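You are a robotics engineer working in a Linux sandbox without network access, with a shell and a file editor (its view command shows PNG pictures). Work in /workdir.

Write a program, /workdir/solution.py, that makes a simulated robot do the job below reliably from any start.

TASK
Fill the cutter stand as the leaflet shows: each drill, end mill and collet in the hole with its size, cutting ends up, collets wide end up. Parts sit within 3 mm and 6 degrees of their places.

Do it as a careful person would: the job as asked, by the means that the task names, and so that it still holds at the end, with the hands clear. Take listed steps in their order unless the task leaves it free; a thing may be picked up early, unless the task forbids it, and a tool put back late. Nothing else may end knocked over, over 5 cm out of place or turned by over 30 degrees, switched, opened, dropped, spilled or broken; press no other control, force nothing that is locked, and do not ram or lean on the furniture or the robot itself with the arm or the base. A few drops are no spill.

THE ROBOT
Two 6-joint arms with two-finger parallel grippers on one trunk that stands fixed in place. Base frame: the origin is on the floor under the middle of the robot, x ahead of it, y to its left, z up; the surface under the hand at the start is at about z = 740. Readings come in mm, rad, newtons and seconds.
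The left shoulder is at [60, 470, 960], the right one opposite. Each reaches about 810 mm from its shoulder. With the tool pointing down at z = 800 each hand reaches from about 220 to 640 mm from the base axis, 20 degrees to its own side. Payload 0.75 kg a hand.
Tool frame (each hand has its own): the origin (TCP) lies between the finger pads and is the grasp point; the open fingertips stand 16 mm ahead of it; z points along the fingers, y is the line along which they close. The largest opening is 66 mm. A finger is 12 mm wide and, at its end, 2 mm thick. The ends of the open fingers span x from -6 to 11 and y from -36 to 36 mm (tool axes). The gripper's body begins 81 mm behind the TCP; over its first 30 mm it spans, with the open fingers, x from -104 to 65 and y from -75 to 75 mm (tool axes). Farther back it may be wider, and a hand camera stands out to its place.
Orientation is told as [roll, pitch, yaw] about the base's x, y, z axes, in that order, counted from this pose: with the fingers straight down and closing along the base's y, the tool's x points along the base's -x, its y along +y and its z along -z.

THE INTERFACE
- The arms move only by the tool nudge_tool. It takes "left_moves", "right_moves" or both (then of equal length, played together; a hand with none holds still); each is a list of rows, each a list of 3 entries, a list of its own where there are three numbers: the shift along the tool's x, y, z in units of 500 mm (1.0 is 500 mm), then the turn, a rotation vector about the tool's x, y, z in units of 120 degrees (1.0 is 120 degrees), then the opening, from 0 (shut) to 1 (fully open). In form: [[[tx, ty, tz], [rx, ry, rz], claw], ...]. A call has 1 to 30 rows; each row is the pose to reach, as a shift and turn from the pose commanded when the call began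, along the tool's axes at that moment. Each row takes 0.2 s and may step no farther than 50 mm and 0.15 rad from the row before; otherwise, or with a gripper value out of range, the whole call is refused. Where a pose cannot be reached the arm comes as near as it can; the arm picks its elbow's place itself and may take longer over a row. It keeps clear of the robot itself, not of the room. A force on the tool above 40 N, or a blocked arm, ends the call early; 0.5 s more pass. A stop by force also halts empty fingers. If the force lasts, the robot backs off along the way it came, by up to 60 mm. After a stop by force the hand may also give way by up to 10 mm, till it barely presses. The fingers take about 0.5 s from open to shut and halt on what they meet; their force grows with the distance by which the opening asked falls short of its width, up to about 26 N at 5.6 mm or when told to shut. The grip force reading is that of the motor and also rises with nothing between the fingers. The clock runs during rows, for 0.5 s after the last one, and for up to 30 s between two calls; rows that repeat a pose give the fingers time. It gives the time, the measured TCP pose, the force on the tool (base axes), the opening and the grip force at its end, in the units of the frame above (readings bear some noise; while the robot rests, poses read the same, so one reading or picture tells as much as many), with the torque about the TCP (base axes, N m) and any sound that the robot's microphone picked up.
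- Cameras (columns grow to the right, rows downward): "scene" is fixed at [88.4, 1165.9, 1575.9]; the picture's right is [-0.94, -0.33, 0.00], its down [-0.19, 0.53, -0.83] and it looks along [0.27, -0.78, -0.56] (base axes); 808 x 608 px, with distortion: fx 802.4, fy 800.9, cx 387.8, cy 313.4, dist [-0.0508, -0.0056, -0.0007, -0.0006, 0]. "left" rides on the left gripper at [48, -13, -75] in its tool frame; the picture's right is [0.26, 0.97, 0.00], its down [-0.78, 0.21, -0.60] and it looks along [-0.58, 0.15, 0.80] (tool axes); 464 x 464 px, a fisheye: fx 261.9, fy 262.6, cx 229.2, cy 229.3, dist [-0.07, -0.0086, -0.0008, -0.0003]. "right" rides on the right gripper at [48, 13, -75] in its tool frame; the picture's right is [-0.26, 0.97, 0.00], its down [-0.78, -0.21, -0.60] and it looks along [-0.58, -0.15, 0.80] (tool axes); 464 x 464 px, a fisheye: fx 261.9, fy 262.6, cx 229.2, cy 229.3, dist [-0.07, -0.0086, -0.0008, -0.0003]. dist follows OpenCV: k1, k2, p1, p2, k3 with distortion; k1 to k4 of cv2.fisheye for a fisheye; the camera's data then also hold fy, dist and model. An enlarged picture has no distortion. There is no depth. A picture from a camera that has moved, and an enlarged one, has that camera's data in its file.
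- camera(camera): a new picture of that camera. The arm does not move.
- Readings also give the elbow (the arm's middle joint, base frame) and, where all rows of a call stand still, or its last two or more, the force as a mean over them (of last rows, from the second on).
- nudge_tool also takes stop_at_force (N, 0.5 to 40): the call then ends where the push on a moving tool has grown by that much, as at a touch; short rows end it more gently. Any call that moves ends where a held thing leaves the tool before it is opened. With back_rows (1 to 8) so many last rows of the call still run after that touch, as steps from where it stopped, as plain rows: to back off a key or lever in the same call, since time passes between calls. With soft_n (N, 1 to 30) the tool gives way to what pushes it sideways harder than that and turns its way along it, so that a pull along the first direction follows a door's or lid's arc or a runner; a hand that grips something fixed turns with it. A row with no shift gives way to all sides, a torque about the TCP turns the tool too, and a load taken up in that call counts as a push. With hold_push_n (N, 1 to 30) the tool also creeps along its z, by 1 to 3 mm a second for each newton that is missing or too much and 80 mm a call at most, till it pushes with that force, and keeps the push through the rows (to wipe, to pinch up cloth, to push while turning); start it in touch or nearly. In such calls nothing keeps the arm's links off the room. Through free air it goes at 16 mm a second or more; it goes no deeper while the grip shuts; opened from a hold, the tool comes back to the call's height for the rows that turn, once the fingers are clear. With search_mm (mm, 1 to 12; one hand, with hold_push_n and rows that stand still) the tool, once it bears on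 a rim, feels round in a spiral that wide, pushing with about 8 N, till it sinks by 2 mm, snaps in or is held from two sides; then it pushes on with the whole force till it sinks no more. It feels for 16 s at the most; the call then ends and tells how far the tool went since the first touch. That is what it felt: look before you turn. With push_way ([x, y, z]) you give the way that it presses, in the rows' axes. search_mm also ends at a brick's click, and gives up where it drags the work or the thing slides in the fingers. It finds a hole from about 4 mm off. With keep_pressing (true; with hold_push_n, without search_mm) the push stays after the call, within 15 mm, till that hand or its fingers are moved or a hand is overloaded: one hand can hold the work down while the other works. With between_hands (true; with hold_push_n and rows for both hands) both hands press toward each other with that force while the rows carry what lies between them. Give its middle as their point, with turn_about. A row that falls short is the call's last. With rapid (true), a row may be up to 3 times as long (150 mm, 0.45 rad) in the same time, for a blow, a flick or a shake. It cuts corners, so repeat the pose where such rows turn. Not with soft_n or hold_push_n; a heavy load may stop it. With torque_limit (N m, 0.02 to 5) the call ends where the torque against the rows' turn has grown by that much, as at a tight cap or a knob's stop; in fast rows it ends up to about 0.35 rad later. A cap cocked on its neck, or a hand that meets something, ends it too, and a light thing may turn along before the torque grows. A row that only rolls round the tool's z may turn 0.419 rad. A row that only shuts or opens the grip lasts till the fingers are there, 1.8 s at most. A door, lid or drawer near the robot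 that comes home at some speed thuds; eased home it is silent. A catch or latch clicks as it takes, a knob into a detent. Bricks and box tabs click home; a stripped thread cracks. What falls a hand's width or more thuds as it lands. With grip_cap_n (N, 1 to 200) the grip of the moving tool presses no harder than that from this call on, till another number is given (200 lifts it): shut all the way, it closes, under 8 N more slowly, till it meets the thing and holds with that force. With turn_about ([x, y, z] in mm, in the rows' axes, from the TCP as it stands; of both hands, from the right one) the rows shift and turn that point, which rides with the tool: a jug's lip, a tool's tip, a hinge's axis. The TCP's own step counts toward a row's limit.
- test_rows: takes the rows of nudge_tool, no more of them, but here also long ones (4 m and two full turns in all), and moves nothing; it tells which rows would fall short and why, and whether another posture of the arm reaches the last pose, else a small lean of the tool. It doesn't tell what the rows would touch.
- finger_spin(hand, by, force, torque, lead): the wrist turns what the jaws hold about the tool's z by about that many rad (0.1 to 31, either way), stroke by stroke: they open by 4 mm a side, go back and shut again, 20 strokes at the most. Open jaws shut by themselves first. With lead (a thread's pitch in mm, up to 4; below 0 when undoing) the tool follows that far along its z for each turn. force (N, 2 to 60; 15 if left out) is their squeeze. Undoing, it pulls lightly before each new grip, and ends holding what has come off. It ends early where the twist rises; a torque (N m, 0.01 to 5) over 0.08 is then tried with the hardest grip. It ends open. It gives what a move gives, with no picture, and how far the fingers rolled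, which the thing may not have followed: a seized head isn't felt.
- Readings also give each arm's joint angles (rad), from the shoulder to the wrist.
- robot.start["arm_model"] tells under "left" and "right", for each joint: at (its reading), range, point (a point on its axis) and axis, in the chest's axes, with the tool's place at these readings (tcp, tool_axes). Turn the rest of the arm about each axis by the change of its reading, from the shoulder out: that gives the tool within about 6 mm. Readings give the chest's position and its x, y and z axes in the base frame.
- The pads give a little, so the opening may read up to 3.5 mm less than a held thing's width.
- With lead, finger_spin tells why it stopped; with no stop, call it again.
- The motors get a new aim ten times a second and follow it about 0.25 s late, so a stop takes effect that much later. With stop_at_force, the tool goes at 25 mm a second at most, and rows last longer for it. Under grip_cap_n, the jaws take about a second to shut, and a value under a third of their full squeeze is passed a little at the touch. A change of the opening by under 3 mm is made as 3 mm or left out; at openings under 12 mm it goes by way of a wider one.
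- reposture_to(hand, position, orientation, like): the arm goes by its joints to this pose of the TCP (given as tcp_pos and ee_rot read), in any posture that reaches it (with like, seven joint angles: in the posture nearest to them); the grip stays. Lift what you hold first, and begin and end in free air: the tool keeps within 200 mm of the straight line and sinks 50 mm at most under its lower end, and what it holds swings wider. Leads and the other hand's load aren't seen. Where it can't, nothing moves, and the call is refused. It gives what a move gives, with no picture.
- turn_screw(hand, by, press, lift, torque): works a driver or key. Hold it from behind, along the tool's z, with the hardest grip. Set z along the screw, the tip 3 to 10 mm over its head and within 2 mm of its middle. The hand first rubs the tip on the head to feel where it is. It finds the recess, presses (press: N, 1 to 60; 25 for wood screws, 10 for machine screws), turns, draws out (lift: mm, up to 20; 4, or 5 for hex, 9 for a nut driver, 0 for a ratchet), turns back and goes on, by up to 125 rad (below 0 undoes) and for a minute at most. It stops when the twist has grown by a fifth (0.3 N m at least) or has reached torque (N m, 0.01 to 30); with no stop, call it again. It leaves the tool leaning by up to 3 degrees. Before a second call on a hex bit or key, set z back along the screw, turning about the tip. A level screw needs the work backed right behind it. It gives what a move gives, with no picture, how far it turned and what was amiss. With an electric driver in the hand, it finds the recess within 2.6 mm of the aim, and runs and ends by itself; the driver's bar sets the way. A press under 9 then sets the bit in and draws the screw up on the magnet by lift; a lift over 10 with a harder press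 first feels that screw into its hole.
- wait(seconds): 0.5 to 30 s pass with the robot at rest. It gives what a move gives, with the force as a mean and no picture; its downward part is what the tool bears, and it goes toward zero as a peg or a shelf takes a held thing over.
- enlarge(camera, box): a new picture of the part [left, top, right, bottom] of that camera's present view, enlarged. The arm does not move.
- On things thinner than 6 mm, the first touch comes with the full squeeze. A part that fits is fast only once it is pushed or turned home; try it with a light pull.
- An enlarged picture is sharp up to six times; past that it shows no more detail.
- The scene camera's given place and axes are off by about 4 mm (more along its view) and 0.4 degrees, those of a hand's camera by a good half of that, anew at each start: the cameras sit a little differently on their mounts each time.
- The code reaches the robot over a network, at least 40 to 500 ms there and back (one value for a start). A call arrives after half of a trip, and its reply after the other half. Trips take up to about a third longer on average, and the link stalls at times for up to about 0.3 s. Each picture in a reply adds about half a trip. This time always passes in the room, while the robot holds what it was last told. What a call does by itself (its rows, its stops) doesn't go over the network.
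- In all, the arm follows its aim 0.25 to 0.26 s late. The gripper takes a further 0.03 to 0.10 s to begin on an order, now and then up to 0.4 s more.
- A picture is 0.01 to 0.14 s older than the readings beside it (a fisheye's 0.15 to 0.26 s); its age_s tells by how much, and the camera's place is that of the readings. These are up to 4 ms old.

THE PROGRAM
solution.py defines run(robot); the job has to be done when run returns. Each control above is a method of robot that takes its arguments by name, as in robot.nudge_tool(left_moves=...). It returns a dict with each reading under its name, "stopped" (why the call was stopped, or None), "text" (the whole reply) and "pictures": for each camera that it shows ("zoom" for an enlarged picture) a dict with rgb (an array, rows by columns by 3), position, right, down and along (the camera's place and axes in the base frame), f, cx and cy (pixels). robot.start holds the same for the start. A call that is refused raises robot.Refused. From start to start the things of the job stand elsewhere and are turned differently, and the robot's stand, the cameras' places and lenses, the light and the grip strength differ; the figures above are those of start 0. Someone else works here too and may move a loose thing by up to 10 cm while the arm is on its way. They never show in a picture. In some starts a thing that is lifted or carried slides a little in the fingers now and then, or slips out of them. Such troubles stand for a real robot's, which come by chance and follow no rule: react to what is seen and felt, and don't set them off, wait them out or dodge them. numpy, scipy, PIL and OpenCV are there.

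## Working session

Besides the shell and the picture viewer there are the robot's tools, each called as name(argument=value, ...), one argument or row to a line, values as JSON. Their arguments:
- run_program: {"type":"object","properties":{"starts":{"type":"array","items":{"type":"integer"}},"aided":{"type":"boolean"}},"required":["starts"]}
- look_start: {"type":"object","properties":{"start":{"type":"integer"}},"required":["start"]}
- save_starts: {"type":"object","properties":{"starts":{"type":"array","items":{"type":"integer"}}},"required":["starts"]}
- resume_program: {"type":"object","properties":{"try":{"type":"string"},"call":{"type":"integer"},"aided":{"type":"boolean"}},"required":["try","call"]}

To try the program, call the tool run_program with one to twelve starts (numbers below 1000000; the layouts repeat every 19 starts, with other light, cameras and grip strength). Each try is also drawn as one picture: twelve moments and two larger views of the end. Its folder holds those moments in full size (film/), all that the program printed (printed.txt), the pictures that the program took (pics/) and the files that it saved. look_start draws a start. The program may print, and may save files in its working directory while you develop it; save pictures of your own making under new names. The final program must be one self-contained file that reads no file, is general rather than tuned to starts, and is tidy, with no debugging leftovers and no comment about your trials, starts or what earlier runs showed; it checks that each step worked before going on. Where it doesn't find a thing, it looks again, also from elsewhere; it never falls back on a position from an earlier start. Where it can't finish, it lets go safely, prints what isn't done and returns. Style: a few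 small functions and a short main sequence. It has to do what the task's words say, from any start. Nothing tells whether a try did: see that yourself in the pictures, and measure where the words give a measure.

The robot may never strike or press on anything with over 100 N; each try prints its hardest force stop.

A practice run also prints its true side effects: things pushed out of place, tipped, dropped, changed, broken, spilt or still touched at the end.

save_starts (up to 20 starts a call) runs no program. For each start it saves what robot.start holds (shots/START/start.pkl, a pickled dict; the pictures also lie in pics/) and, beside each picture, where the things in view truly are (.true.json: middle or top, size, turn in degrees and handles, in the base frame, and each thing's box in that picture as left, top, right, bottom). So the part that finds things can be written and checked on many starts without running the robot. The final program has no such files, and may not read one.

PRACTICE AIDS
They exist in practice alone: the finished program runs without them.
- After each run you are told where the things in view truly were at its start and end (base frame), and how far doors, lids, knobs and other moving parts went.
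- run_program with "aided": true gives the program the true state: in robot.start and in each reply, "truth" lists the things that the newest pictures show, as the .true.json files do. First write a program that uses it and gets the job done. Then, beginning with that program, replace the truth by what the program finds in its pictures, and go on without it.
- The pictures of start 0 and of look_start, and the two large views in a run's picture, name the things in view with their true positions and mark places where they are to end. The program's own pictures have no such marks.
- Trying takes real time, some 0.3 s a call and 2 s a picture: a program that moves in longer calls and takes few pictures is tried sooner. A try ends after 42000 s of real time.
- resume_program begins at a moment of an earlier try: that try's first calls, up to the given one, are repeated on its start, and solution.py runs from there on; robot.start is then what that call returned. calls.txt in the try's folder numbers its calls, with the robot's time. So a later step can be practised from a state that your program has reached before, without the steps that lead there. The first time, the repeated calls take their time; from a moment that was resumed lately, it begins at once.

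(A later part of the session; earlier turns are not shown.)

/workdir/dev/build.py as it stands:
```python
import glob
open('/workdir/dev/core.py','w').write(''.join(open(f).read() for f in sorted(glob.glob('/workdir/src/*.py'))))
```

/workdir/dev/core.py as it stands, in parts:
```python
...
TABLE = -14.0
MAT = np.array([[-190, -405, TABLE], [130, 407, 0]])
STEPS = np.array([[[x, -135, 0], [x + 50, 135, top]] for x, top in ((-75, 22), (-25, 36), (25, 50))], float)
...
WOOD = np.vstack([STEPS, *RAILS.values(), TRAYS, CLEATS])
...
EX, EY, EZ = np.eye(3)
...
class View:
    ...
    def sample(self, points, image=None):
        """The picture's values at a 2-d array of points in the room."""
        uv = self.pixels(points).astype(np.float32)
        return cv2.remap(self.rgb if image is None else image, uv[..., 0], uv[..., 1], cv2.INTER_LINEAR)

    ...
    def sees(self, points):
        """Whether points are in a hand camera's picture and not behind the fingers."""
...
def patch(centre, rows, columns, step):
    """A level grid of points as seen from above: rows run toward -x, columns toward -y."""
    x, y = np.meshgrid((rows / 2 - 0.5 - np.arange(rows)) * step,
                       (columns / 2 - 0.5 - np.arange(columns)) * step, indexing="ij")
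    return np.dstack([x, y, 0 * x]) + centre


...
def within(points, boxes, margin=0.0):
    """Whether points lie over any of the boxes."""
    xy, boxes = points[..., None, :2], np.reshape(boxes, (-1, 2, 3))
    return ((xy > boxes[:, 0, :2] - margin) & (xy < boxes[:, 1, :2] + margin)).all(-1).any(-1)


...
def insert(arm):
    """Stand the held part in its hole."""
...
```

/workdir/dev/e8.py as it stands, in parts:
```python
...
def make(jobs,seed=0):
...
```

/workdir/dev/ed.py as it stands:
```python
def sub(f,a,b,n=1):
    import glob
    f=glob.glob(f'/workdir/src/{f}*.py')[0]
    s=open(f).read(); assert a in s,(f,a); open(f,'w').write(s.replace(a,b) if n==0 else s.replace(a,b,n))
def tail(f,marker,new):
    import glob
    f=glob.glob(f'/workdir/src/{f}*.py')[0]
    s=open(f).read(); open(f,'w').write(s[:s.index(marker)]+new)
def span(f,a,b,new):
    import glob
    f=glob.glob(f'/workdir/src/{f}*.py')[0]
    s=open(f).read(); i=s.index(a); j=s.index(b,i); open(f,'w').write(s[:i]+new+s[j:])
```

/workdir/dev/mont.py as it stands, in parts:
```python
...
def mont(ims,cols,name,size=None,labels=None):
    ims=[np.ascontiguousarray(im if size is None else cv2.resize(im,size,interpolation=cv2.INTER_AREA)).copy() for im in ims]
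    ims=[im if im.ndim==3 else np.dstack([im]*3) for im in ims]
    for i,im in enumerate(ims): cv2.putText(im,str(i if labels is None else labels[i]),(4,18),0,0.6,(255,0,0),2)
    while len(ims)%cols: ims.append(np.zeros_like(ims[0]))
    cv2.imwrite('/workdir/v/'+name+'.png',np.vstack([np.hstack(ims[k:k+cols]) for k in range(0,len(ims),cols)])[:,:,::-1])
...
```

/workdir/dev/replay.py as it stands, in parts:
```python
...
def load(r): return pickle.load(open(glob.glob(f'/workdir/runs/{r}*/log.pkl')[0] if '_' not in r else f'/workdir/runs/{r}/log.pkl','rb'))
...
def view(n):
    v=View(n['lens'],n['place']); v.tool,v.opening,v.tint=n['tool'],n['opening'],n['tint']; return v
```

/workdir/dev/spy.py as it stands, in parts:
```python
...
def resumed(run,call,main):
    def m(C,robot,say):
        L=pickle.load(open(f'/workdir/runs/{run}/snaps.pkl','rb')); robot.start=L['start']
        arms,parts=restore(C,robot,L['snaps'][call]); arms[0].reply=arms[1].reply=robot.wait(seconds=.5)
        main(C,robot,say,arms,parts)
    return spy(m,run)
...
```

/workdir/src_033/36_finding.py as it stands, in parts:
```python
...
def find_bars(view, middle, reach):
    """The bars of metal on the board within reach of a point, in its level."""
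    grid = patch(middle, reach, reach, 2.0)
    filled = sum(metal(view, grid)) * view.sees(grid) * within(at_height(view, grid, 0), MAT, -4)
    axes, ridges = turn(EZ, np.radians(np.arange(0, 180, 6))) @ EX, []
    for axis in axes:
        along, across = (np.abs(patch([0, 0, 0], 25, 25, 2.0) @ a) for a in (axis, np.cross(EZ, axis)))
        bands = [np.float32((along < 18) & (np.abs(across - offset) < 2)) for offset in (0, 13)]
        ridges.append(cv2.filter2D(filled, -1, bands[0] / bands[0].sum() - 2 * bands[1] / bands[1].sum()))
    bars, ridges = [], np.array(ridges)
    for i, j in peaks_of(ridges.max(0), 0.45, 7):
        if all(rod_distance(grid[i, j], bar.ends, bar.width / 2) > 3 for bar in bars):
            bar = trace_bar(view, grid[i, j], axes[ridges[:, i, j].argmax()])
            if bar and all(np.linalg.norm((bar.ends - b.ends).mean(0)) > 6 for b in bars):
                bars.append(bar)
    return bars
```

```bash
cd /workdir; grep -v "sink\|held\|gap" runs/039_start117/out.txt | cut -c1-150
```

```text
[1] take r 6 mm collet [-128.9 -339.6    0.  -128.9 -339.6   34. ] 31/60/5
[9]   collet 6 mm collet [-130.4 -339.6] [(np.float64(5.9), 0.95)] err [ 0.5 -0.4  0. ] dtilt 0
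[9]   pre [] err [ 0.5 -0.4  0. ] dtilt 0
[19] DROPPED 6 mm collet [ -89.9 -447.3   -5.3 -110.1 -452.7   21.6]
[19] look [-130.1 -339.6]
[25]   collet 14 mm collet [-101.3 -235.6] [(np.float64(14.0), 0.97)] err [-0.  -0.1  0. ] dtilt 0
[26]   collet 16 mm collet [ -60.5 -381.2] [(np.float64(16.0), 0.96)] err [-0.5 -0.4  0. ] dtilt 0
[27]   fallen? 0.51 [-100.6 -448.6   -2.2] heading -154
[27] take r 6 mm collet [ -85.5 -441.1   -4.5 -115.7 -456.1    0.2] 26/44/11
[34]   fallen? 0.54 [-101.4 -451.4   -2.2] heading -158
[34]   pre [] err [0.8 0.4 0.2] dtilt 0
[52]   seated 6 mm collet True [] err [0.4 0.  0. ] dtilt 0
[52] RESULT 6 mm collet True
[52] take r 8 mm collet [ 108.3 -384.4    0.   108.3 -384.4   34. ] 31/50/5
[59]   collet 8 mm collet [ 107.8 -383.9] [(np.float64(7.9), 0.96)] err [ 0.2 -1.1  0. ] dtilt 0
[59]   pre [] err [ 0.2 -1.1  0. ] dtilt 0
[65] look [ 109.1 -384.3]
[70]   collet None [ 136.  -301.6] []
[71]   collet 8 mm collet [ 107.5 -385.9] [(np.float64(8.1), 0.96)] err [-0.5 -0.8  0. ] dtilt 0
[72]   cutter None [ -21.4 -541.    83.6 -539.9] None
[73]   cutter None [  69.8 -493.2  -26.1 -497.1] None
[73] take r 8 mm collet [ 107.9 -385.2    0.   107.9 -385.2   34. ] 31/50/5
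[78]   collet 8 mm collet [ 106.9 -386.2] [(np.float64(7.8), 0.96)] err [ 0.5 -0.2  0. ] dtilt 0
[78]   pre [] err [ 0.5 -0.2  0. ] dtilt 0
[88] DROPPED 8 mm collet [   2.8 -459.4    4.1   -2.8 -480.6   30.1]
[88] look [ 106.9 -385.8]
[93]   collet None [ 136.2 -302.3] []
[94]   cutter None [ -20.1 -543.4   82.4 -541. ] None
[95]   cutter None [  48.1 -489.6  -24.4 -492.3] True
[96]   fallen? 0.52 [  -4.4 -480.9   -2.3] heading -110
[96] take r 8 mm collet [   1.5 -465.1   -4.7  -10.3 -496.7    0.1] 26/36/11
[102]   fallen? 0.57 [  -4.8 -482.1   -2.3] heading -110
[102]   pre [] err [-0.8  1.1  0.3] dtilt 0
[108] look [  -5.6 -481.4]
[113]   collet 16 mm collet [ -60.  -382.2] [(np.float64(15.9), 0.97)] err [-0.9  0.2  0. ] dtilt 0
[114]   cutter None [  49.6 -186.    50.3 -402. ] None
[115]   fallen? 0.53 [  -9.9 -495.5   -2.2] heading -110
[115] take r 8 mm collet [  -4.  -479.7   -4.5  -15.7 -511.3    0.2] 26/52/11
[120]   fallen? 0.54 [ -10.3 -496.7   -2.2] heading -110
[120]   pre [] err [-0.3  1.7  0.2] dtilt 0
[136]   seated 8 mm collet True [] err [0.4 0.  0. ] dtilt 0
[136] RESULT 8 mm collet True
[136] take l 10 mm collet [-113.3  -72.5    0.  -113.3  -72.5   34. ] 31/50/5
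[144]   collet 10 mm collet [-114.8  -72. ] [(np.float64(9.9), 0.96)] err [ 0.8 -0.4  0. ] dtilt 0
[144]   pre [] err [ 0.8 -0.4  0. ] dtilt 0
[154] DROPPED 10 mm collet [-148.2  487.7   12.5 -151.8  472.3   42.6]
[154] look [-114.5  300. ]
[160]   collet None [-156.7  442.4] [(np.float64(6.3), 0.73)]
[160] look [-110.  300.]
[165]   collet None [-156.5  442.3] [(np.float64(6.3), 0.73)]
[165] look [-85. 350.]
[170]   collet None [-155.9  445.2] []
[171]   fallen? 0.50 [-153.7  467.5   -2.2] heading -106
[171] take l 10 mm collet [-149.2  483.7   -4.5 -158.3  451.3    0.2] 26/36/11
[177]   fallen? 0.59 [-154.9  467.5   -2.2] heading -106
[177]   pre [] err [2.3 1.5 0.2] dtilt 0
[193]   seated 10 mm collet True [] err [1.4 0.  0. ] dtilt 0
[193] RESULT 10 mm collet True
[193] take r 12 mm collet [ 134.3 -305.7    0.   134.3 -305.7   34. ] 31/50/5
[200]   collet 12 mm collet [ 133.8 -305.2] [(np.float64(12.0), 0.95)] err [ 0.2 -0.4  0. ] dtilt 0
[200]   pre [] err [ 0.2 -0.4  0. ] dtilt 0
[208] DROPPED 12 mm collet [  44.5 -452.6    4.    75.5 -447.4   17.1]
[208] look [ 134.2 -305.6]
[214]   cutter None [  52.9 -325.6   54.  -389. ] None
[215]   fallen? 0.31 [  59.6 -452.2   -2.1] heading 14
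[215] look [  75. -270.]
[221]   collet 16 mm collet [ -59.4 -381.2] [(np.float64(15.9), 0.98)] err [-1.6 -0.4  0. ] dtilt 0
[221] look [  50. -320.]
[226]   cutter None [  53.5 -485.8  -76.5 -487. ] None
[227]   fallen? 0.60 [  57.6 -449.4   -2.2] heading 10
[227] take r 12 mm collet [  41.  -452.2   -4.5   74.2 -446.6    0.2] 26/36/8
[232]   fallen? 0.52 [  56.8 -447.4   -2.2] heading 10
[232]   pre [] err [-0.4 -3.6  0.2] dtilt 0
[249]   seated 12 mm collet True [] err [0.4 0.  0. ] dtilt 0
[249] RESULT 12 mm collet True
[249] take r 14 mm collet [-100.6 -234.9    0.  -100.6 -234.9   34. ] 31/50/5
[254]   collet 14 mm collet [-102.6 -234.4] [(np.float64(13.8), 0.96)] err [ 1.6 -0.6  0. ] dtilt 0
[254]   pre [] err [ 1.6 -0.6  0. ] dtilt 0
[264] DROPPED 14 mm collet [ -48.7 -525.9   10.4  -71.3 -514.1   32.9]
[264] look [-102.2 -234.4]
[271]   collet 16 mm collet [ -60.6 -381.6] [(np.float64(15.9), 0.97)] err [-1.  -0.7  0. ] dtilt 0
[272]   fallen? 0.00 [-124.7 -225.4   19. ] heading 0
[273]   fallen? 0.27 [-126.  -194.1   19. ] heading -10
[274]   fallen? 0.10 [-184.1 -181.8   11.7] heading -86
[274] look [-110. -200.]
[279]   cutter None [-133.1 -219.5 -138.7 -267.8] None
[280]   fallen? 0.23 [-133.5 -233.6   19. ] heading 82
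[281]   fallen? 0.23 [-139.5 -197.6   19. ] heading 86
[282]   fallen? 0.00 [-113.   -98.9   11.8] heading 0
[283]   fallen? 0.08 [-185.  -195.    11.8] heading 86
[284]   fallen? 0.00 [-119.   -58.9   11.8] heading 0
[285]   fallen? 0.00 [-103.  -141.    11.8] heading 0
[285] look [ -85. -270.]
[290]   fallen? 0.00 [-108.  -130.9   11.9] heading 0
[291]   fallen? -0.00 [-132.  -138.9   11.9] heading 0
[292]   fallen? 0.17 [-125.5 -229.7   18.7] heading -5
[293]   fallen? 0.00 [-156.  -255.    11.9] heading 0
[294]   fallen? -0.00 [-150.  -235.    11.9] heading 0
[294] look [-110. -320.]
[299]   fallen? 0.22 [-126.7 -231.2   18.7] heading -10
[300]   fallen? 0.00 [-122.7 -182.    18.7] heading 0
[301]   fallen? 0.11 [-183.4 -188.5   11.9] heading -77
[301] look [ -85. -150.]
[306]   cutter None [-130.1 -217.7 -142.8 -289.2] None
[307]   cutter None [-105.3  -11.8 -141.1  -77.7] None
[308]   fallen? 0.00 [-123.1 -224.9   18.9] heading 0
[309]   fallen? 0.27 [-124.7 -185.3   18.9] heading -10
[310]   fallen? -0.00 [-112.   -97.    11.7] heading 0
[311]   fallen? 0.06 [-182.1 -195.8   11.7] heading 53
[312]   fallen? 0.00 [-116.   -54.9   11.7] heading 0
[313]   fallen? -0.00 [-146.1 -139.    11.7] heading 0
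[314]   fallen? -0.00 [-102.  -135.    11.7] heading 0
[315]   fallen? 0.00 [-104.    -8.9   11.7] heading 0
[315] look [  50. -200.]
[319] look [-110.  -70.]
[324]   fallen? 0.24 [-126.8 -187.4   19. ] heading -5
[325]   fallen? -0.00 [-113.   -93.    11.8] heading 0
[326]   fallen? 0.09 [-184.6 -167.1   11.8] heading 86
[327]   fallen? -0.00 [-145.  -135.1   11.8] heading 0
[328]   fallen? 0.00 [-117.   -51.    11.8] heading 0
[328] look [  50. -320.]
[333]   cutter None [  48.  -486.2  -78.  -489.6] None
[334]   cutter None [ 136.3 -393.   136.9 -335. ] None
[334] look [  75. -270.]
[338] look [  75. -150.]
[342] look [-85. -20.]
[347] look [ 50. -70.]
[353]   collet None [184.2 -27.4] []
[353] look [-110. -490.]
[359]   collet 14 mm collet [ -61.2 -523.7] [(np.float64(14.1), 0.87)] err [-0.1  0.   0.3] dtilt 0
[359] take r 14 mm collet [ -60.5 -523.   -14.3  -60.5 -523.    19.7] 31/50/5
[365]   collet 14 mm collet [ -62.5 -524.5] [(np.float64(14.0), 0.95)] err [1.5 0.8 0.3] dtilt 0
[365]   pre [] err [1.5 0.8 0.3] dtilt 0
[381]   seated 14 mm collet True [] err [0.4 0.  0. ] dtilt 0
[381] RESULT 14 mm collet True
[381] take r 16 mm collet [ -59.6 -381.3    0.   -59.6 -381.3   34. ] 31/50/5
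[387]   collet 16 mm collet [ -61.6 -381.3] [(np.float64(15.9), 0.94)] err [ 0.3 -0.4  0. ] dtilt 0
[387]   pre [] err [ 0.3 -0.4  0. ] dtilt 0
[397] DROPPED 16 mm collet [-106.6 -435.1    4.  -133.4 -444.9   22.3]
[397] look [ -60.9 -381.6]
[403]   fallen? 0.61 [  27.3 -436.    -2.2] heading -14
[403] take r 16 mm collet [  11.  -431.8   -4.5   43.6 -440.2    0.2] 26/36/11
[409]   fallen? 0.45 [  28.1 -436.    -2.2] heading -19
[409]   pre [] err [-1.7 -1.   0.2] dtilt 0
[426]   seated 16 mm collet True [] err [0.4 0.  0. ] dtilt 0
[426] RESULT 16 mm collet True
[428] real time 1042
```

```bash
cd /workdir; cat dev/replay.py dev/rec.py | head -80; ls shots | tr '\n' ' '
```

```text
"""Replays a logged run through core (as long as the calls come in the same order)."""
import sys; sys.path.insert(0,'/workdir/dev')
import core,pickle,numpy as np,glob
from core import *
from mont import *
np.set_printoptions(precision=2,suppress=True,linewidth=200)
def load(r): return pickle.load(open(glob.glob(f'/workdir/runs/{r}*/log.pkl')[0] if '_' not in r else f'/workdir/runs/{r}/log.pkl','rb'))
class End(BaseException): pass
class Fake:
    class Refused(Exception): pass
    def __init__(s,L,upto): s.start=L['start']; s.calls=L['calls'][:upto]; s.i=0
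    def __getattr__(s,name):
        def f(**kw):
            if s.i>=len(s.calls) or s.calls[s.i][0]!=name: raise End
            s.i+=1; return s.calls[s.i-1][2]
        return f
def replay(r,upto):
    L=load(r); robot=Fake(L,upto); got={}
    f=core.fill_stand
    def g(robot,arms,parts): got.update(arms=arms,P={(p.kind,p.size):p for p in parts}); f(robot,arms,parts)
    core.fill_stand=g
    try: core.run(robot)
    except End: pass
    core.fill_stand=f; print('replayed',robot.i)
    return got['arms'],got['P']
def view(n):
    v=View(n['lens'],n['place']); v.tool,v.opening,v.tint=n['tool'],n['opening'],n['tint']; return v
"""Development only: records every call of a run."""
import pickle, time, numpy as np
class Rec:
    def __init__(s,robot): s._r=robot; s.start=robot.start; s.Refused=robot.Refused; s.calls=[]; s.notes=[]
    def __getattr__(s,name):
        def f(**kw):
            r=getattr(s._r,name)(**kw); s.calls.append((name,kw,r)); return r
        return f
    def note(s,tag,**kw): s.notes.append(dict(kw,tag=tag,call=len(s.calls)))
    def save(s): pickle.dump(dict(start=s.start,calls=s.calls,notes=s.notes),open('log.pkl','wb'))
def stand_of(truth):
    return np.array([t for t in truth if t['name']=='twelve millimetre end mill'][0]['centre'])*[1,1,0]+[-39,183,754]
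0 1 10 11 12 13 14 15 16 17 18 2 3 4 5 6 7 8 9 
```

```bash
cd /workdir/dev; cat > t80.py <<'EOF'
from replay import *
import json
for s in range(19):
    t=json.load(open(glob.glob(f'/workdir/shots/{s}/pics/*scene*.true.json')[0])); t=t['things'] if isinstance(t,dict) and 'things' in t else t
    d={x['name']:np.array(x['centre']) for x in t}
    mills=np.array([v for k,v in d.items() if 'mill' in k]); S=np.array([np.median(mills[:,0])-39,mills[:,1].max()+183,754])
    print(s,S[:2],[tuple((v-S)[:3].astype(int).tolist()) for k,v in d.items() if 'collet' in k])
L=load('039_start117'); ims=[]
for n in L['notes']:
    if n['tag']=='view' and n['call'] in range(64,70) or n['tag']=='view' and n['call'] in range(88,93):
        v=view(n); g=patch([110,-330,0],400,500,.4); im=np.ascontiguousarray(v.sample(g).clip(0,255).astype(np.uint8))
        for x in (130,140,150): r=int(200-(x-110)/.4); cv2.line(im,(0,r),(60,r),(255,0,0),1)
        c=int(250-(-405+330)/.4); cv2.line(im,(c,300),(c,400),(255,0,0),1)
        ims.append(im)
mont(ims,2,'a',(500,400))
EOF
python3 t80.py
```

```text
0 [441.5 701. ] [(-75, -722, 17), (192, -876, 17), (-61, -781, 17), (-53, -958, 17), (45, -794, 17), (-61, -846, 17)]
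1 [422. 601.] [(-121, -928, 17), (-27, -846, 17), (155, -819, 17), (154, -880, 17), (-73, -624, 17), (-92, -846, 17)]
2 [334. 751.] [(-21, -946, 17), (11, -846, 17), (-47, -613, 17), (208, -953, 17), (11, -781, 17), (-54, -846, 17)]
3 [422. 601.] [(-92, -911, 17), (146, -956, 17), (-76, -643, 17), (172, -877, 17), (-63, -806, 17), (-23, -953, 17)]
4 [334.5 651. ] [(-18, -956, 17), (-65, -956, 17), (181, -650, 17), (38, -941, 17), (-57, -707, 17), (-54, -846, 17)]
5 [431.5 651. ] [(-51, -911, 17), (13, -846, 17), (-51, -781, 17), (35, -961, 17), (-16, -735, 17), (-51, -846, 17)]
6 [331.5 701. ] [(-51, -911, 17), (37, -958, 17), (-41, -667, 17), (-64, -716, 17), (-38, -612, 17), (-15, -961, 17)]
7 [434. 601.] [(-14, -954, 17), (11, -846, 17), (40, -793, 17), (11, -911, 17), (-50, -690, 17), (-63, -957, 17)]
8 [459. 551.] [(108, -875, 17), (-101, -885, 17), (-127, -731, 17), (113, -949, 17), (111, -688, 17), (-157, -848, 17)]
9 [334. 601.] [(-54, -911, 17), (11, -846, 17), (-54, -781, 17), (205, -860, 17), (-9, -739, 17), (-67, -721, 17)]
10 [434. 601.] [(-29, -954, 17), (11, -846, 17), (-32, -697, 17), (-82, -886, 17), (-51, -647, 17), (197, -864, 17)]
11 [422. 651.] [(-86, -962, 17), (171, -897, 17), (-23, -734, 17), (-27, -911, 17), (166, -830, 17), (-92, -846, 17)]
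12 [384. 701.] [(-81, -944, 17), (11, -846, 17), (191, -818, 17), (11, -911, 17), (-63, -605, 17), (-54, -846, 17)]
13 [386. 701.] [(-56, -911, 17), (38, -859, 17), (-19, -839, 17), (41, -920, 17), (40, -764, 17), (-60, -960, 17)]
14 [481.5 701. ] [(-51, -911, 17), (13, -846, 17), (-44, -695, 17), (-49, -959, 17), (13, -781, 17), (-51, -846, 17)]
15 [384. 651.] [(-84, -902, 17), (-22, -912, 17), (48, -795, 17), (19, -962, 17), (-28, -655, 17), (-82, -840, 17)]
16 [433.5 601. ] [(-16, -874, 17), (25, -961, 17), (-53, -781, 17), (-72, -737, 17), (-48, -643, 17), (39, -882, 17)]
17 [384. 551.] [(-54, -911, 17), (-7, -955, 17), (-36, -710, 17), (-84, -851, 17), (201, -813, 17), (-82, -772, 17)]
18 [434.5 651. ] [(-54, -911, 17), (202, -879, 17), (-44, -641, 17), (38, -908, 17), (37, -780, 17), (-54, -846, 17)]
```

View /workdir/v/a.png

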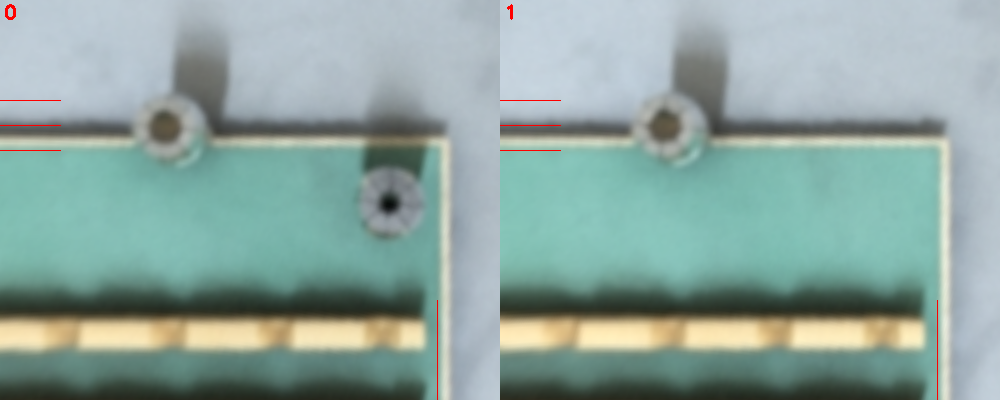

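```bash
cd /workdir/dev; sed -i "s/if 'mill' in k/if 'end mill' in k/" t80.py; python3 t80.py | cut -c1-150; grep -n "MAT\b" ../src/*.py | cut -c1-190
```

```text
0 [509. 130.] [(-143, -151, 17), (125, -305, 17), (-129, -210, 17), (-121, -387, 17), (-22, -223, 17), (-129, -275, 17)]
1 [459.  30.] [(-158, -357, 17), (-64, -275, 17), (118, -248, 17), (117, -309, 17), (-110, -53, 17), (-129, -275, 17)]
2 [409. 180.] [(-96, -375, 17), (-64, -275, 17), (-122, -42, 17), (133, -382, 17), (-64, -210, 17), (-129, -275, 17)]
3 [459.  30.] [(-129, -340, 17), (109, -385, 17), (-113, -72, 17), (135, -306, 17), (-100, -235, 17), (-60, -382, 17)]
4 [409.  80.] [(-93, -385, 17), (-140, -385, 17), (107, -79, 17), (-36, -370, 17), (-132, -136, 17), (-129, -275, 17)]
5 [509.  80.] [(-129, -340, 17), (-64, -275, 17), (-129, -210, 17), (-42, -390, 17), (-94, -164, 17), (-129, -275, 17)]
6 [409. 130.] [(-129, -340, 17), (-40, -387, 17), (-119, -96, 17), (-142, -145, 17), (-116, -41, 17), (-93, -390, 17)]
7 [509.  30.] [(-89, -383, 17), (-64, -275, 17), (-35, -222, 17), (-64, -340, 17), (-125, -119, 17), (-138, -386, 17)]
8 [459. -20.] [(108, -304, 17), (-101, -314, 17), (-127, -160, 17), (113, -378, 17), (111, -117, 17), (-157, -277, 17)]
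9 [409.  30.] [(-129, -340, 17), (-64, -275, 17), (-129, -210, 17), (130, -289, 17), (-84, -168, 17), (-142, -150, 17)]
10 [509.  30.] [(-104, -383, 17), (-64, -275, 17), (-107, -126, 17), (-157, -315, 17), (-126, -76, 17), (122, -293, 17)]
11 [459.  80.] [(-123, -391, 17), (134, -326, 17), (-60, -163, 17), (-64, -340, 17), (129, -259, 17), (-129, -275, 17)]
12 [459. 130.] [(-156, -373, 17), (-64, -275, 17), (116, -247, 17), (-64, -340, 17), (-138, -34, 17), (-129, -275, 17)]
13 [459. 130.] [(-129, -340, 17), (-35, -288, 17), (-92, -268, 17), (-32, -349, 17), (-33, -193, 17), (-133, -389, 17)]
14 [559. 130.] [(-129, -340, 17), (-64, -275, 17), (-122, -124, 17), (-127, -388, 17), (-64, -210, 17), (-129, -275, 17)]
15 [459.  80.] [(-159, -331, 17), (-97, -341, 17), (-27, -224, 17), (-56, -391, 17), (-103, -84, 17), (-157, -269, 17)]
16 [509.  30.] [(-92, -303, 17), (-50, -390, 17), (-129, -210, 17), (-148, -166, 17), (-124, -72, 17), (-36, -311, 17)]
17 [459. -20.] [(-129, -340, 17), (-82, -384, 17), (-111, -139, 17), (-159, -280, 17), (126, -242, 17), (-157, -201, 17)]
18 [509.  80.] [(-129, -340, 17), (128, -308, 17), (-119, -70, 17), (-36, -337, 17), (-37, -209, 17), (-129, -275, 17)]
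../src/10_head.py:33:MAT = np.array([[-190, -405, TABLE], [130, 407, 0]])
../src/32_board.py:25:        mat = within(grid, MAT) & ~within(grid, WOOD)
../src/35_room.py:99:    return np.max([np.where(within(points, box), box[1, 2], TABLE) for box in (MAT, *WOOD)], axis=0)
../src/35_room.py:106:    return np.minimum.reduce([p[..., 2] - TABLE, box_distance(p, np.vstack([WOOD, [MAT]])), leaflet])
../src/36_finding.py:36:    near_board = within(top, MAT, 6 + 3 * pixel) | within(bottom, MAT, 6 + 3 * pixel)
../src/36_finding.py:42:    return np.maximum(within(top, MAT, -2), things)
../src/36_finding.py:157:        on_board = within(at_height(view, strip[:, across == 0], 0), MAT, -3)
../src/56_survey.py:74:    on_board = within(at_height(view, bar.ends, 0), MAT).all()  # on the table, its shadow blurs its size
../src/56_survey.py:100:            on_mat = within(met, MAT) and not within(met, STEPS, -6)
```

```bash
cd /workdir/dev; cat > t81.py <<'EOF'
from replay import *
L=load('039_start117'); ims=[];lab=[]
V=[view(n) for n in L['notes'] if n['tag']=='view' and n['lens'].get('model')=='fisheye']
for c in ([-195,-410],[135,-410],[-195,410],[135,410]):
    c=np.array([*c,0.])
    vs=sorted([v for v in V if v.sees(patch(c,3,3,20)).all()],key=lambda v:np.linalg.norm(v.place[:3,3]-c))
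    for v in vs[:2]:
        im=np.ascontiguousarray(v.sample(patch(c,300,300,.2)).clip(0,255).astype(np.uint8)); cv2.line(im,(150,0),(150,300),(255,0,0),1); cv2.line(im,(0,150),(300,150),(255,0,0),1); ims.append(im); lab.append(str(c[:2]))
mont(ims,4,'a',(300,300),lab)
EOF
python3 t81.py
```

```text
(no output)
```

View /workdir/v/a.png

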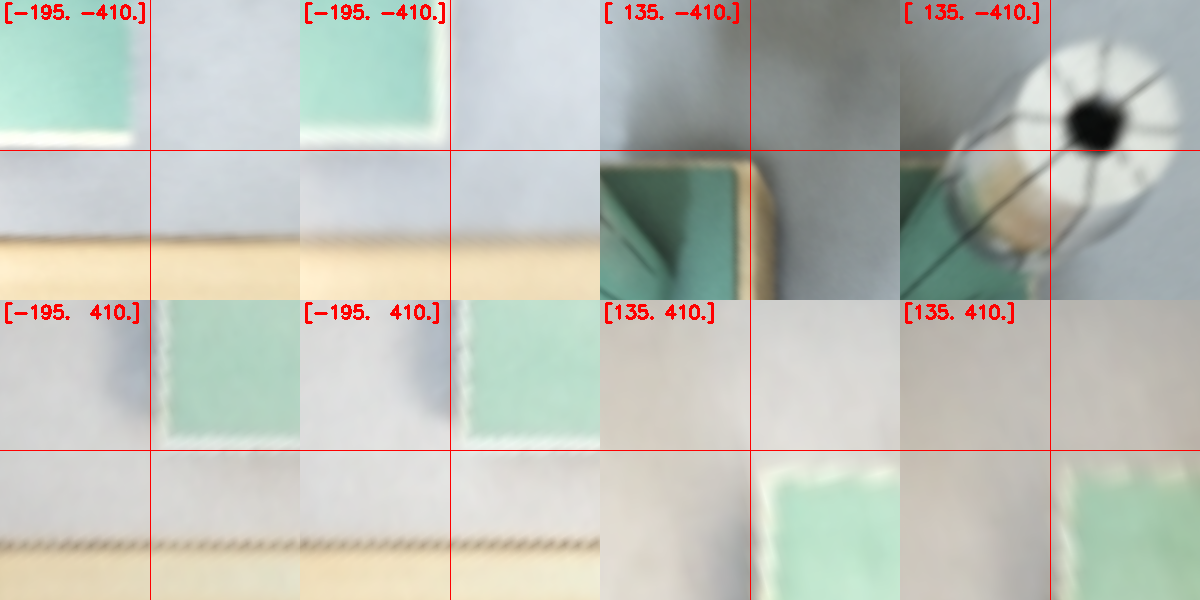

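```bash
cd /workdir/dev; cat > e_.py <<'EOF'
from ed import *
sub('10','MAT = np.array([[-190, -405, TABLE], [130, 407, 0]])','BOARD = np.array([[-194, -410, TABLE], [135, 410, 0]])\nMAT = BOARD + [[4, 4, 0], [-4, -4, 0]]')
sub('35','for box in (MAT, *WOOD)]','for box in (BOARD, *WOOD)]')
sub('35','np.vstack([WOOD, [MAT]])','np.vstack([WOOD, [BOARD]])')
sub('56','''            on_mat = within(met, MAT) and not within(met, STEPS, -6)
''','''            on_mat = within(top - 4 * EX, BOARD) and not within(met, STEPS, -6)  # one may overhang the back edge
''')
sub('36','within(top, MAT, -2), things','within(top, MAT, -3), things')
sub('36','0), MAT, -3)','0), MAT, -4)')
EOF
python3 e_.py && cd .. && python3 dev/build.py; cat > solution.py <<'EOF'
import sys; sys.path.insert(0,'/workdir/dev')
from spy import resumed
import e8,importlib; importlib.reload(e8)
d,m='drill','end mill'
run=resumed('034_start140',121,e8.make([((d,9),(-40,470),8),((d,8),(-100,480),15),((d,7),(20,460),10),((d,6),(-60,500),10),((m,16),(0,-470),10),((m,14),(60,-470),10),((m,12),(-60,-480),10),((m,6),(40,-450),10)]))
EOF
```

```text
(no output)
```

resume_program(
  try="034_start140",
  call=121,
  aided=true,
)

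```text
start 140: the program ran to its end; ended at 2372 s after 1227 calls; force stops 0; side effects: none; picture: runs/040_start140/film.png
truly, at the start (base frame, mm): six millimetre collet middle [420.0, -353.0, 771.0], turned -171.0 degrees; eight millimetre collet middle [445.0, -245.0, 771.0], turned -90.0 degrees; ten millimetre collet middle [474.0, -192.0, 771.0], turned -127.0 degrees; twelve millimetre collet middle [445.0, -310.0, 771.0], turned -90.0 degrees; fourteen millimetre collet middle [384.0, -89.0, 771.0], turned -21.0 degrees; sixteen millimetre collet middle [371.0, -356.0, 771.0], turned -165.0 degrees; six millimetre end mill middle [548.0, -193.0, 770.0], turned -90.0 degrees; eight millimetre end mill middle [548.0, -353.0, 772.0], turned -90.0 degrees; ten millimetre end mill middle [548.0, -273.0, 773.0], turned -90.0 degrees; twelve millimetre end mill middle [548.0, -153.0, 774.0], turned -90.0 degrees; fourteen millimetre end mill middle [548.0, -313.0, 776.0], turned -90.0 degrees; sixteen millimetre end mill middle [548.0, -233.0, 777.0], turned -90.0 degrees; six millimetre jobber drill middle [464.0, 383.0, 770.0], turned -90.0 degrees; seven millimetre jobber drill middle [469.0, 243.0, 771.0], turned -90.0 degrees; eight millimetre jobber drill middle [472.0, 313.0, 772.0], turned -90.0 degrees; nine millimetre jobber drill middle [474.0, 418.0, 772.0], turned -90.0 degrees
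truly, at the end (base frame, mm): six millimetre collet middle [420.0, -353.0, 771.0], turned -171.0 degrees; eight millimetre collet middle [445.0, -245.0, 771.0], turned -90.0 degrees; ten millimetre collet middle [474.0, -192.0, 771.0], turned -127.0 degrees; twelve millimetre collet middle [445.0, -310.0, 771.0], turned -90.0 degrees; fourteen millimetre collet middle [384.0, -89.0, 771.0], turned -21.0 degrees; sixteen millimetre collet middle [371.0, -356.0, 771.0], turned -165.0 degrees; six millimetre end mill middle [517.0, 135.0, 799.0], turned -174.0 degrees; eight millimetre end mill middle [548.0, -353.0, 772.0], turned -90.0 degrees; ten millimetre end mill middle [548.0, -273.0, 773.0], turned -90.0 degrees; twelve millimetre end mill middle [447.0, -450.0, 746.0], turned -89.0 degrees; fourteen millimetre end mill middle [566.0, -440.0, 747.0], turned -45.0 degrees; sixteen millimetre end mill middle [506.0, -440.0, 748.0], turned 165.0 degrees; six millimetre jobber drill middle [567.0, 141.0, 820.0], turned -31.0 degrees; seven millimetre jobber drill middle [567.0, 104.0, 828.0], turned -141.0 degrees; eight millimetre jobber drill middle [567.0, 67.0, 832.0], turned -126.0 degrees; nine millimetre jobber drill middle [567.0, 30.0, 836.0], turned -137.0 degrees
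Trouble: the left arm stopped: stopped in row 9 (left hand): the held thing left the tool; the commanded pose is now the measured one
9 mm drill True
Trouble: the left arm stopped: stopped in row 7 (left hand): the held thing left the tool; the commanded pose is now the measured one
8 mm drill True
7 mm drill True
6 mm drill True
16 mm end mill False
14 mm end mill False
12 mm end mill False
Trouble: the 6 mm end mill does not stand in its hole
6 mm end mill False
```

```bash
cd /workdir; grep -v "sink\|  held\|gap\|collet\|look\|swiv" runs/040_start140/out.txt | cut -c1-140 | awk '!/cutter [0-9]+ mm/ || / -?4[3-9][0-9]\.| -?5[0-9][0-9]\./' | head -120
```

```text
[1] take l 9 mm drill [-98.2 388.5  18.2  26.8 388.5  18.2] 70/28/5
[6]   pre [0.88, 0.88] err [-0.7  0.5 -0.1] dtilt 0
[15] DROPPED 9 mm drill [-74.7 522.    2.7  -5.3 418.    5.1]
[24]   cutter None [-72.8 516.4  -9.3 415.7] True
[33]   cutter None [-70.4 516.4  -6.9 415.7] True
[38]   cutter 9 mm drill [-75.4 510.7  -9.8 413.1] True dL 6.8 dw 4.3 err [ 1.1 -3.6  0.5] dtilt 0
[39] take l 9 mm drill [-73.8 528.   -9.5  -5.6 423.2  -9.5] 72/20/14
[43]   pre [0.78, 0.93] err [0.2 0.8 0.7] dtilt 0
[47]   !! stopped in row 9 (left hand): the held thing left the tool; the commanded pose is now the measured one
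[47] PRINT Trouble: the left arm stopped: stopped in row 9 (left hand): the held thing left the tool; the commanded pose is now the measured
[55]   cutter 9 mm drill [-69.1 520.2 -10.  423.8] True dL 4.2 dw 4.7 err [-0.4 -2.5  0.5] dtilt 0
[56] take l 9 mm drill [-70.9 524.2  -9.5  -3.5 418.9  -9.5] 72/10/14
[61]   pre [0.78, 0.93] err [0.4 0.7 0.7] dtilt 0
[80]   seated 9 mm drill True [0.92] err [0.4 0.  0. ] dtilt 0
[80] RESULT 9 mm drill True
[80] take l 8 mm drill [-96.7 282.2  17.5  20.3 283.3  17.5] 56/28/5
[85]   pre [0.67, 0.82] err [-0.5  1.2  0.6] dtilt -0
[93] DROPPED 8 mm drill [-118.8  535.4   10.1  -81.2  424.6   12.6]
[103]   cutter 8 mm drill [-113.6  516.9  -76.4  412.2] True dL 6.2 dw 3.8 err [ 0.1 -4.6  0. ] dtilt 0
[103] take l 8 mm drill [-119.1  541.2  -10.   -82.4  430.   -10. ] 72/10/14
[107]   pre [0.68, 0.85] err [0.4 0.5 0.1] dtilt 0
[111]   !! stopped in row 7 (left hand): the held thing left the tool; the commanded pose is now the measured one
[111] PRINT Trouble: the left arm stopped: stopped in row 7 (left hand): the held thing left the tool; the commanded pose is now the measure
[118]   cutter None [-118.2  532.1  -87.3  424.9] True
[119]   cutter None [ -48.7  425.1 -101.1  428.6] None
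[124]   cutter None [-118.3  531.   -89.6  425.8] True
[125]   cutter None [ -51.5  426.7 -103.5  429.2] None
[130]   cutter None [-113.8  524.6  -76.2  419.6] True
[136]   cutter None [-118.5  530.   -85.3  424.6] True
[141]   cutter None [-117.6  529.   -88.6  426. ] True
[142]   cutter None [ -53.   427.2 -104.4  429.7] None
[148]   cutter None [-113.3  524.5  -75.2  417.6] True
[154]   cutter None [-118.5  521.5  -87.5  418.1] True
[155]   cutter None [-92.2 213.    8.7 213.7] False
[156]   cutter None [-14.7 228.5 -14.1 170.5] None
[162]   cutter None [-114.8  521.   -80.8  416.3] True
[169]   cutter 8 mm drill [-121.2  517.7  -90.4  413.1] True dL 4.0 dw 3.2 err [ 0. -4.  0.] dtilt 0
[169] take l 8 mm drill [-122.1  538.5  -10.   -85.2  427.5  -10. ] 72/-0/14
[173]   pre [0.79, 0.8] err [-0.1 -0.1  0.1] dtilt 0
[177]   set down [-95.6 282.7  17.4  21.4 281.   17.4]
[182] take l 8 mm drill [-95.6 282.7  17.4  21.4 281.   17.4] 56/24/5
[186]   pre [0.69, 0.82] err [-0.6  0.6  0.6] dtilt -0
[205]   seated 8 mm drill True [0.76] err [0.4 0.  0. ] dtilt 0
[205] RESULT 8 mm drill True
[205] take l 7 mm drill [-94.4 213.1  16.7  14.6 213.3  16.7] 56/24/5
[210]   pre [0.81, 0.84] err [-0.   0.1  0.2] dtilt -0
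[218] DROPPED 7 mm drill [-34.4 457.4   9.9  74.4 462.6   5. ]
[227]   cutter None [ -8.5 150.1 -48.6 100.9] True
[236]   cutter 7 mm drill [-39.5 444.5  65.5 447.4] True dL 4.0 dw 4.3 err [ 0.7 -0.9  0.5] dtilt 0
[236] take l 7 mm drill [-36.6 460.4 -10.5  72.1 469.4 -10.5] 72/-0/14
[240]   pre [0.9, 0.93] err [-0.3 -0.1  0.6] dtilt -0
[244]   set down [-95.1 212.8  16.8  13.9 213.   16.8]
[248] take l 7 mm drill [-95.1 212.8  16.8  13.9 213.   16.8] 56/28/5
[252]   pre [0.85, 0.86] err [-0.5  0.1  0.3] dtilt 0
[270]   seated 7 mm drill True [0.92] err [0.4 0.  0. ] dtilt 0
[270] RESULT 7 mm drill True
[270] take l 6 mm drill [-91.9 354.2  16.    1.1 354.   16. ] 50/36/5
[275]   pre [0.68, 0.75] err [-0.7  0.1  0.1] dtilt 0
[283] DROPPED 6 mm drill [-60.  453.7   2.1 -60.  546.3  11.5]
[290]   cutter 6 mm drill [-59.3 443.4 -56.  526.4] True dL 1.3 dw 2.1 err [-0.4  0.7  0. ] dtilt 0
[290] take l 6 mm drill [-57.9 453.9 -11.  -56.4 546.8 -11. ] 72/-0/14
[294]   pre [0.86, 0.8] err [0.5 0.1 0.1] dtilt 0
[298]   set down [-91.4 353.1  15.9   1.6 352.7  16. ]
[302] take l 6 mm drill [-91.4 353.1  15.9   1.6 352.7  16. ] 62/32/5
[306]   pre [0.68, 0.76] err [ 0.  -0.2  0. ] dtilt 0
[325]   seated 6 mm drill True [0.75] err [0.4 0.  0. ] dtilt 0
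[325] RESULT 6 mm drill True
[325] take r 16 mm end mill [  -6.9 -261.8   23.1   85.  -263.6   23.1] 47/-0/8
[331]   pre [0.67, 0.76] err [-0.4  0.8  0. ] dtilt 0
[341] DROPPED 16 mm end mill [  11.9 -425.6    6.1  -11.9 -514.4    6.2]
[399]   cutter None [  -2.3 -410.3  -21.  -504. ] True
[495]   cutter None [263.  478.8 224.6 516.8] False
[496]   cutter None [261.6 477.9 179.6 576.9] None
[497]   cutter None [233.4 503.9 217.1 560.6] True
[501] RESULT 16 mm end mill False
[501] take r 14 mm end mill [  -3.9 -344.3   21.7   83.1 -342.8   21.7] 42/-0/8
[506]   pre [0.7, 0.75] err [-0.9  0.3  0.5] dtilt 0
[514] DROPPED 14 mm end mill [  29.2 -500.8    3.9   90.8 -439.2    4. ]
[519]   cutter None [ -88.2 -487.5   43.8 -484.5] None
[529]   cutter None [   7.6 -498.6   87.5 -432.7] False
[535]   cutter None [  78.  -415.5  -21.2 -498.7] True
[553]   cutter None [  78.8 -420.4  -23.5 -470.8] None
[569]   cutter None [  -0.7 -409.7  -21.5 -504.4] True
[574]   cutter None [  25.  -444.2   73.4 -431.7] False
[579]   cutter 16 mm end mill [  28.9 -503.8   90.  -448.2] True dL -0.7 dw 0.7 err [-62.6   0.1   0. ] dtilt 0
[580]   cutter None [ 138.6 -404.5  139.3 -354.5] None
[585]   cutter None [  49.8 -257.1   46.3 -308. ] None
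[621]   cutter None [-27.   46.3 -31.3 103.1] False
[622]   cutter None [-24.9  17.6 -34.5 110.6] False
[642]   cutter None [-84.8  99.2 -26.1 111.8] True
[647]   cutter None [ 18.  147.8 -34.5 145. ] None
[656]   cutter None [-13.7 219.2 -14.3 171.3] None
[678]   cutter None [181.9 568.3 229.  532.8] True
[682] RESULT 14 mm end mill False
[682] take r 12 mm end mill [  -3.1 -181.4   20.3   79.8 -184.2   20.3] 42/-10/8
[687]   pre [0.69, 0.77] err [-2.2 -0.1 -0.3] dtilt 0
[696] DROPPED 12 mm end mill [-101.5 -481.     7.   -18.5 -479.     3.7]
[722]   cutter None [ -28.  -126.2  -32.5  -63.3] True
[738]   cutter None [  77.4 -418.6  -22.6 -499.3] True
[763]   cutter None [  -4.2 -409.8   -6.9 -496.7] True
[779]   cutter None [  55.1 -397.3   58.2 -446.7] None
[811]   cutter None [-106.  -482.4   46.5 -478.6] True
[818]   cutter None [-87.1  99.7 -23.6 110.9] None
[824]   cutter None [-23.8 103.4 -44.9  59.7] True
[858]   cutter None [264.6 478.7 228.  510.5] True
[859]   cutter None [239.  494.4 214.9 560.1] True
[860]   cutter None [179.5 577.7 260.1 478.9] None
[865] RESULT 12 mm end mill False
[865] take r 6 mm end mill [  10.8 -223.2   16.    67.8 -222.8   16. ] 29/-10/8
[870]   pre [0.74, 0.87] err [-1.8  0.1 -0. ] dtilt 0
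[879] DROPPED 6 mm end mill [  53.6 -475.     6.8   26.4 -425.     4.6]
[921]   cutter None [  49.2 -233.8   48.  -307.8] None
[927]   cutter 6 mm end mill [  24.5 -396.4   64.9 -466.1] True dL 4.8 dw 6.5 err [-3.3 -5.1 -0.1] dtilt 28
[927] take r 6 mm end mill [  22.9 -423.8  -11.    58.4 -466.1    3.2] 32/-0/8
[931]   pre [0.76, 0.83] err [-5.4 -2.8 -0.9] dtilt 28
[935]   hand over
[1044]   seated 6 mm end mill False [] err [0.4 0.  1. ] dtilt 180
[1047]   seated 6 mm end mill False [] err [0.4 0.  1. ] dtilt 180
[1047] PRINT Trouble: the 6 mm end mill does not stand in its hole
[1064]   cutter None [ 27.8  54.1  17.4 100.9] True
```

```bash
cd /workdir/dev; cat t73.py; cat > t82.py <<'EOF'
from replay import *
L=load('040_start140'); ims=[];lab=[]
for n in L['notes']:
    if n['tag']=='view' and n['call'] in map(int,sys.argv[1:]):
        ims.append(n['lens']['rgb']); lab.append(str(n['call']))
mont(ims,4,'a',(380,380),lab)
EOF
python3 t82.py 398 399 569 579 762 763 926 927
```

```text
from replay import *
import time
L=load(sys.argv[1]); ims=[]; want=[int(a) for a in sys.argv[2:]]
for n in L['notes']:
    if n['tag']=='view' and n['call'] in want:
        v=view(n); t=time.time(); m=busy_ground(v); t=time.time()-t
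        im=v.rgb.copy(); im[...,0]=im[...,0]*(1-.35*(1-m)); im[...,2]*=(1-.5*(1-m)); im=np.ascontiguousarray(im.astype(np.uint8))
        c=at_height(v,apply(v.place,v.rays(np.array([[232.,150 if 'model' in v.lens else 232]])))[0],18)
        for b in find_bars(v,c,170):
            p=v.pixels(b.ends).astype(int); cv2.arrowedLine(im,tuple(p[0].tolist()),tuple(p[1].tolist()),(255,0,0) if b.whole else (0,0,255),1)
            if not within(b.ends,MAT).all(): print(n['call'],'%.2fs'%t,b.ends[:,:2].ravel(),round(np.linalg.norm(b.ends[1]-b.ends[0]),1),round(b.width,1),b.gold,b.whole)
        for p in find_lumps(v,c-6*EZ,130): cv2.circle(im,tuple(v.pixels(p).astype(int).tolist()),4,(255,0,255),1)
        ims.append(im)
mont(ims,3,'a',(560,560))
```

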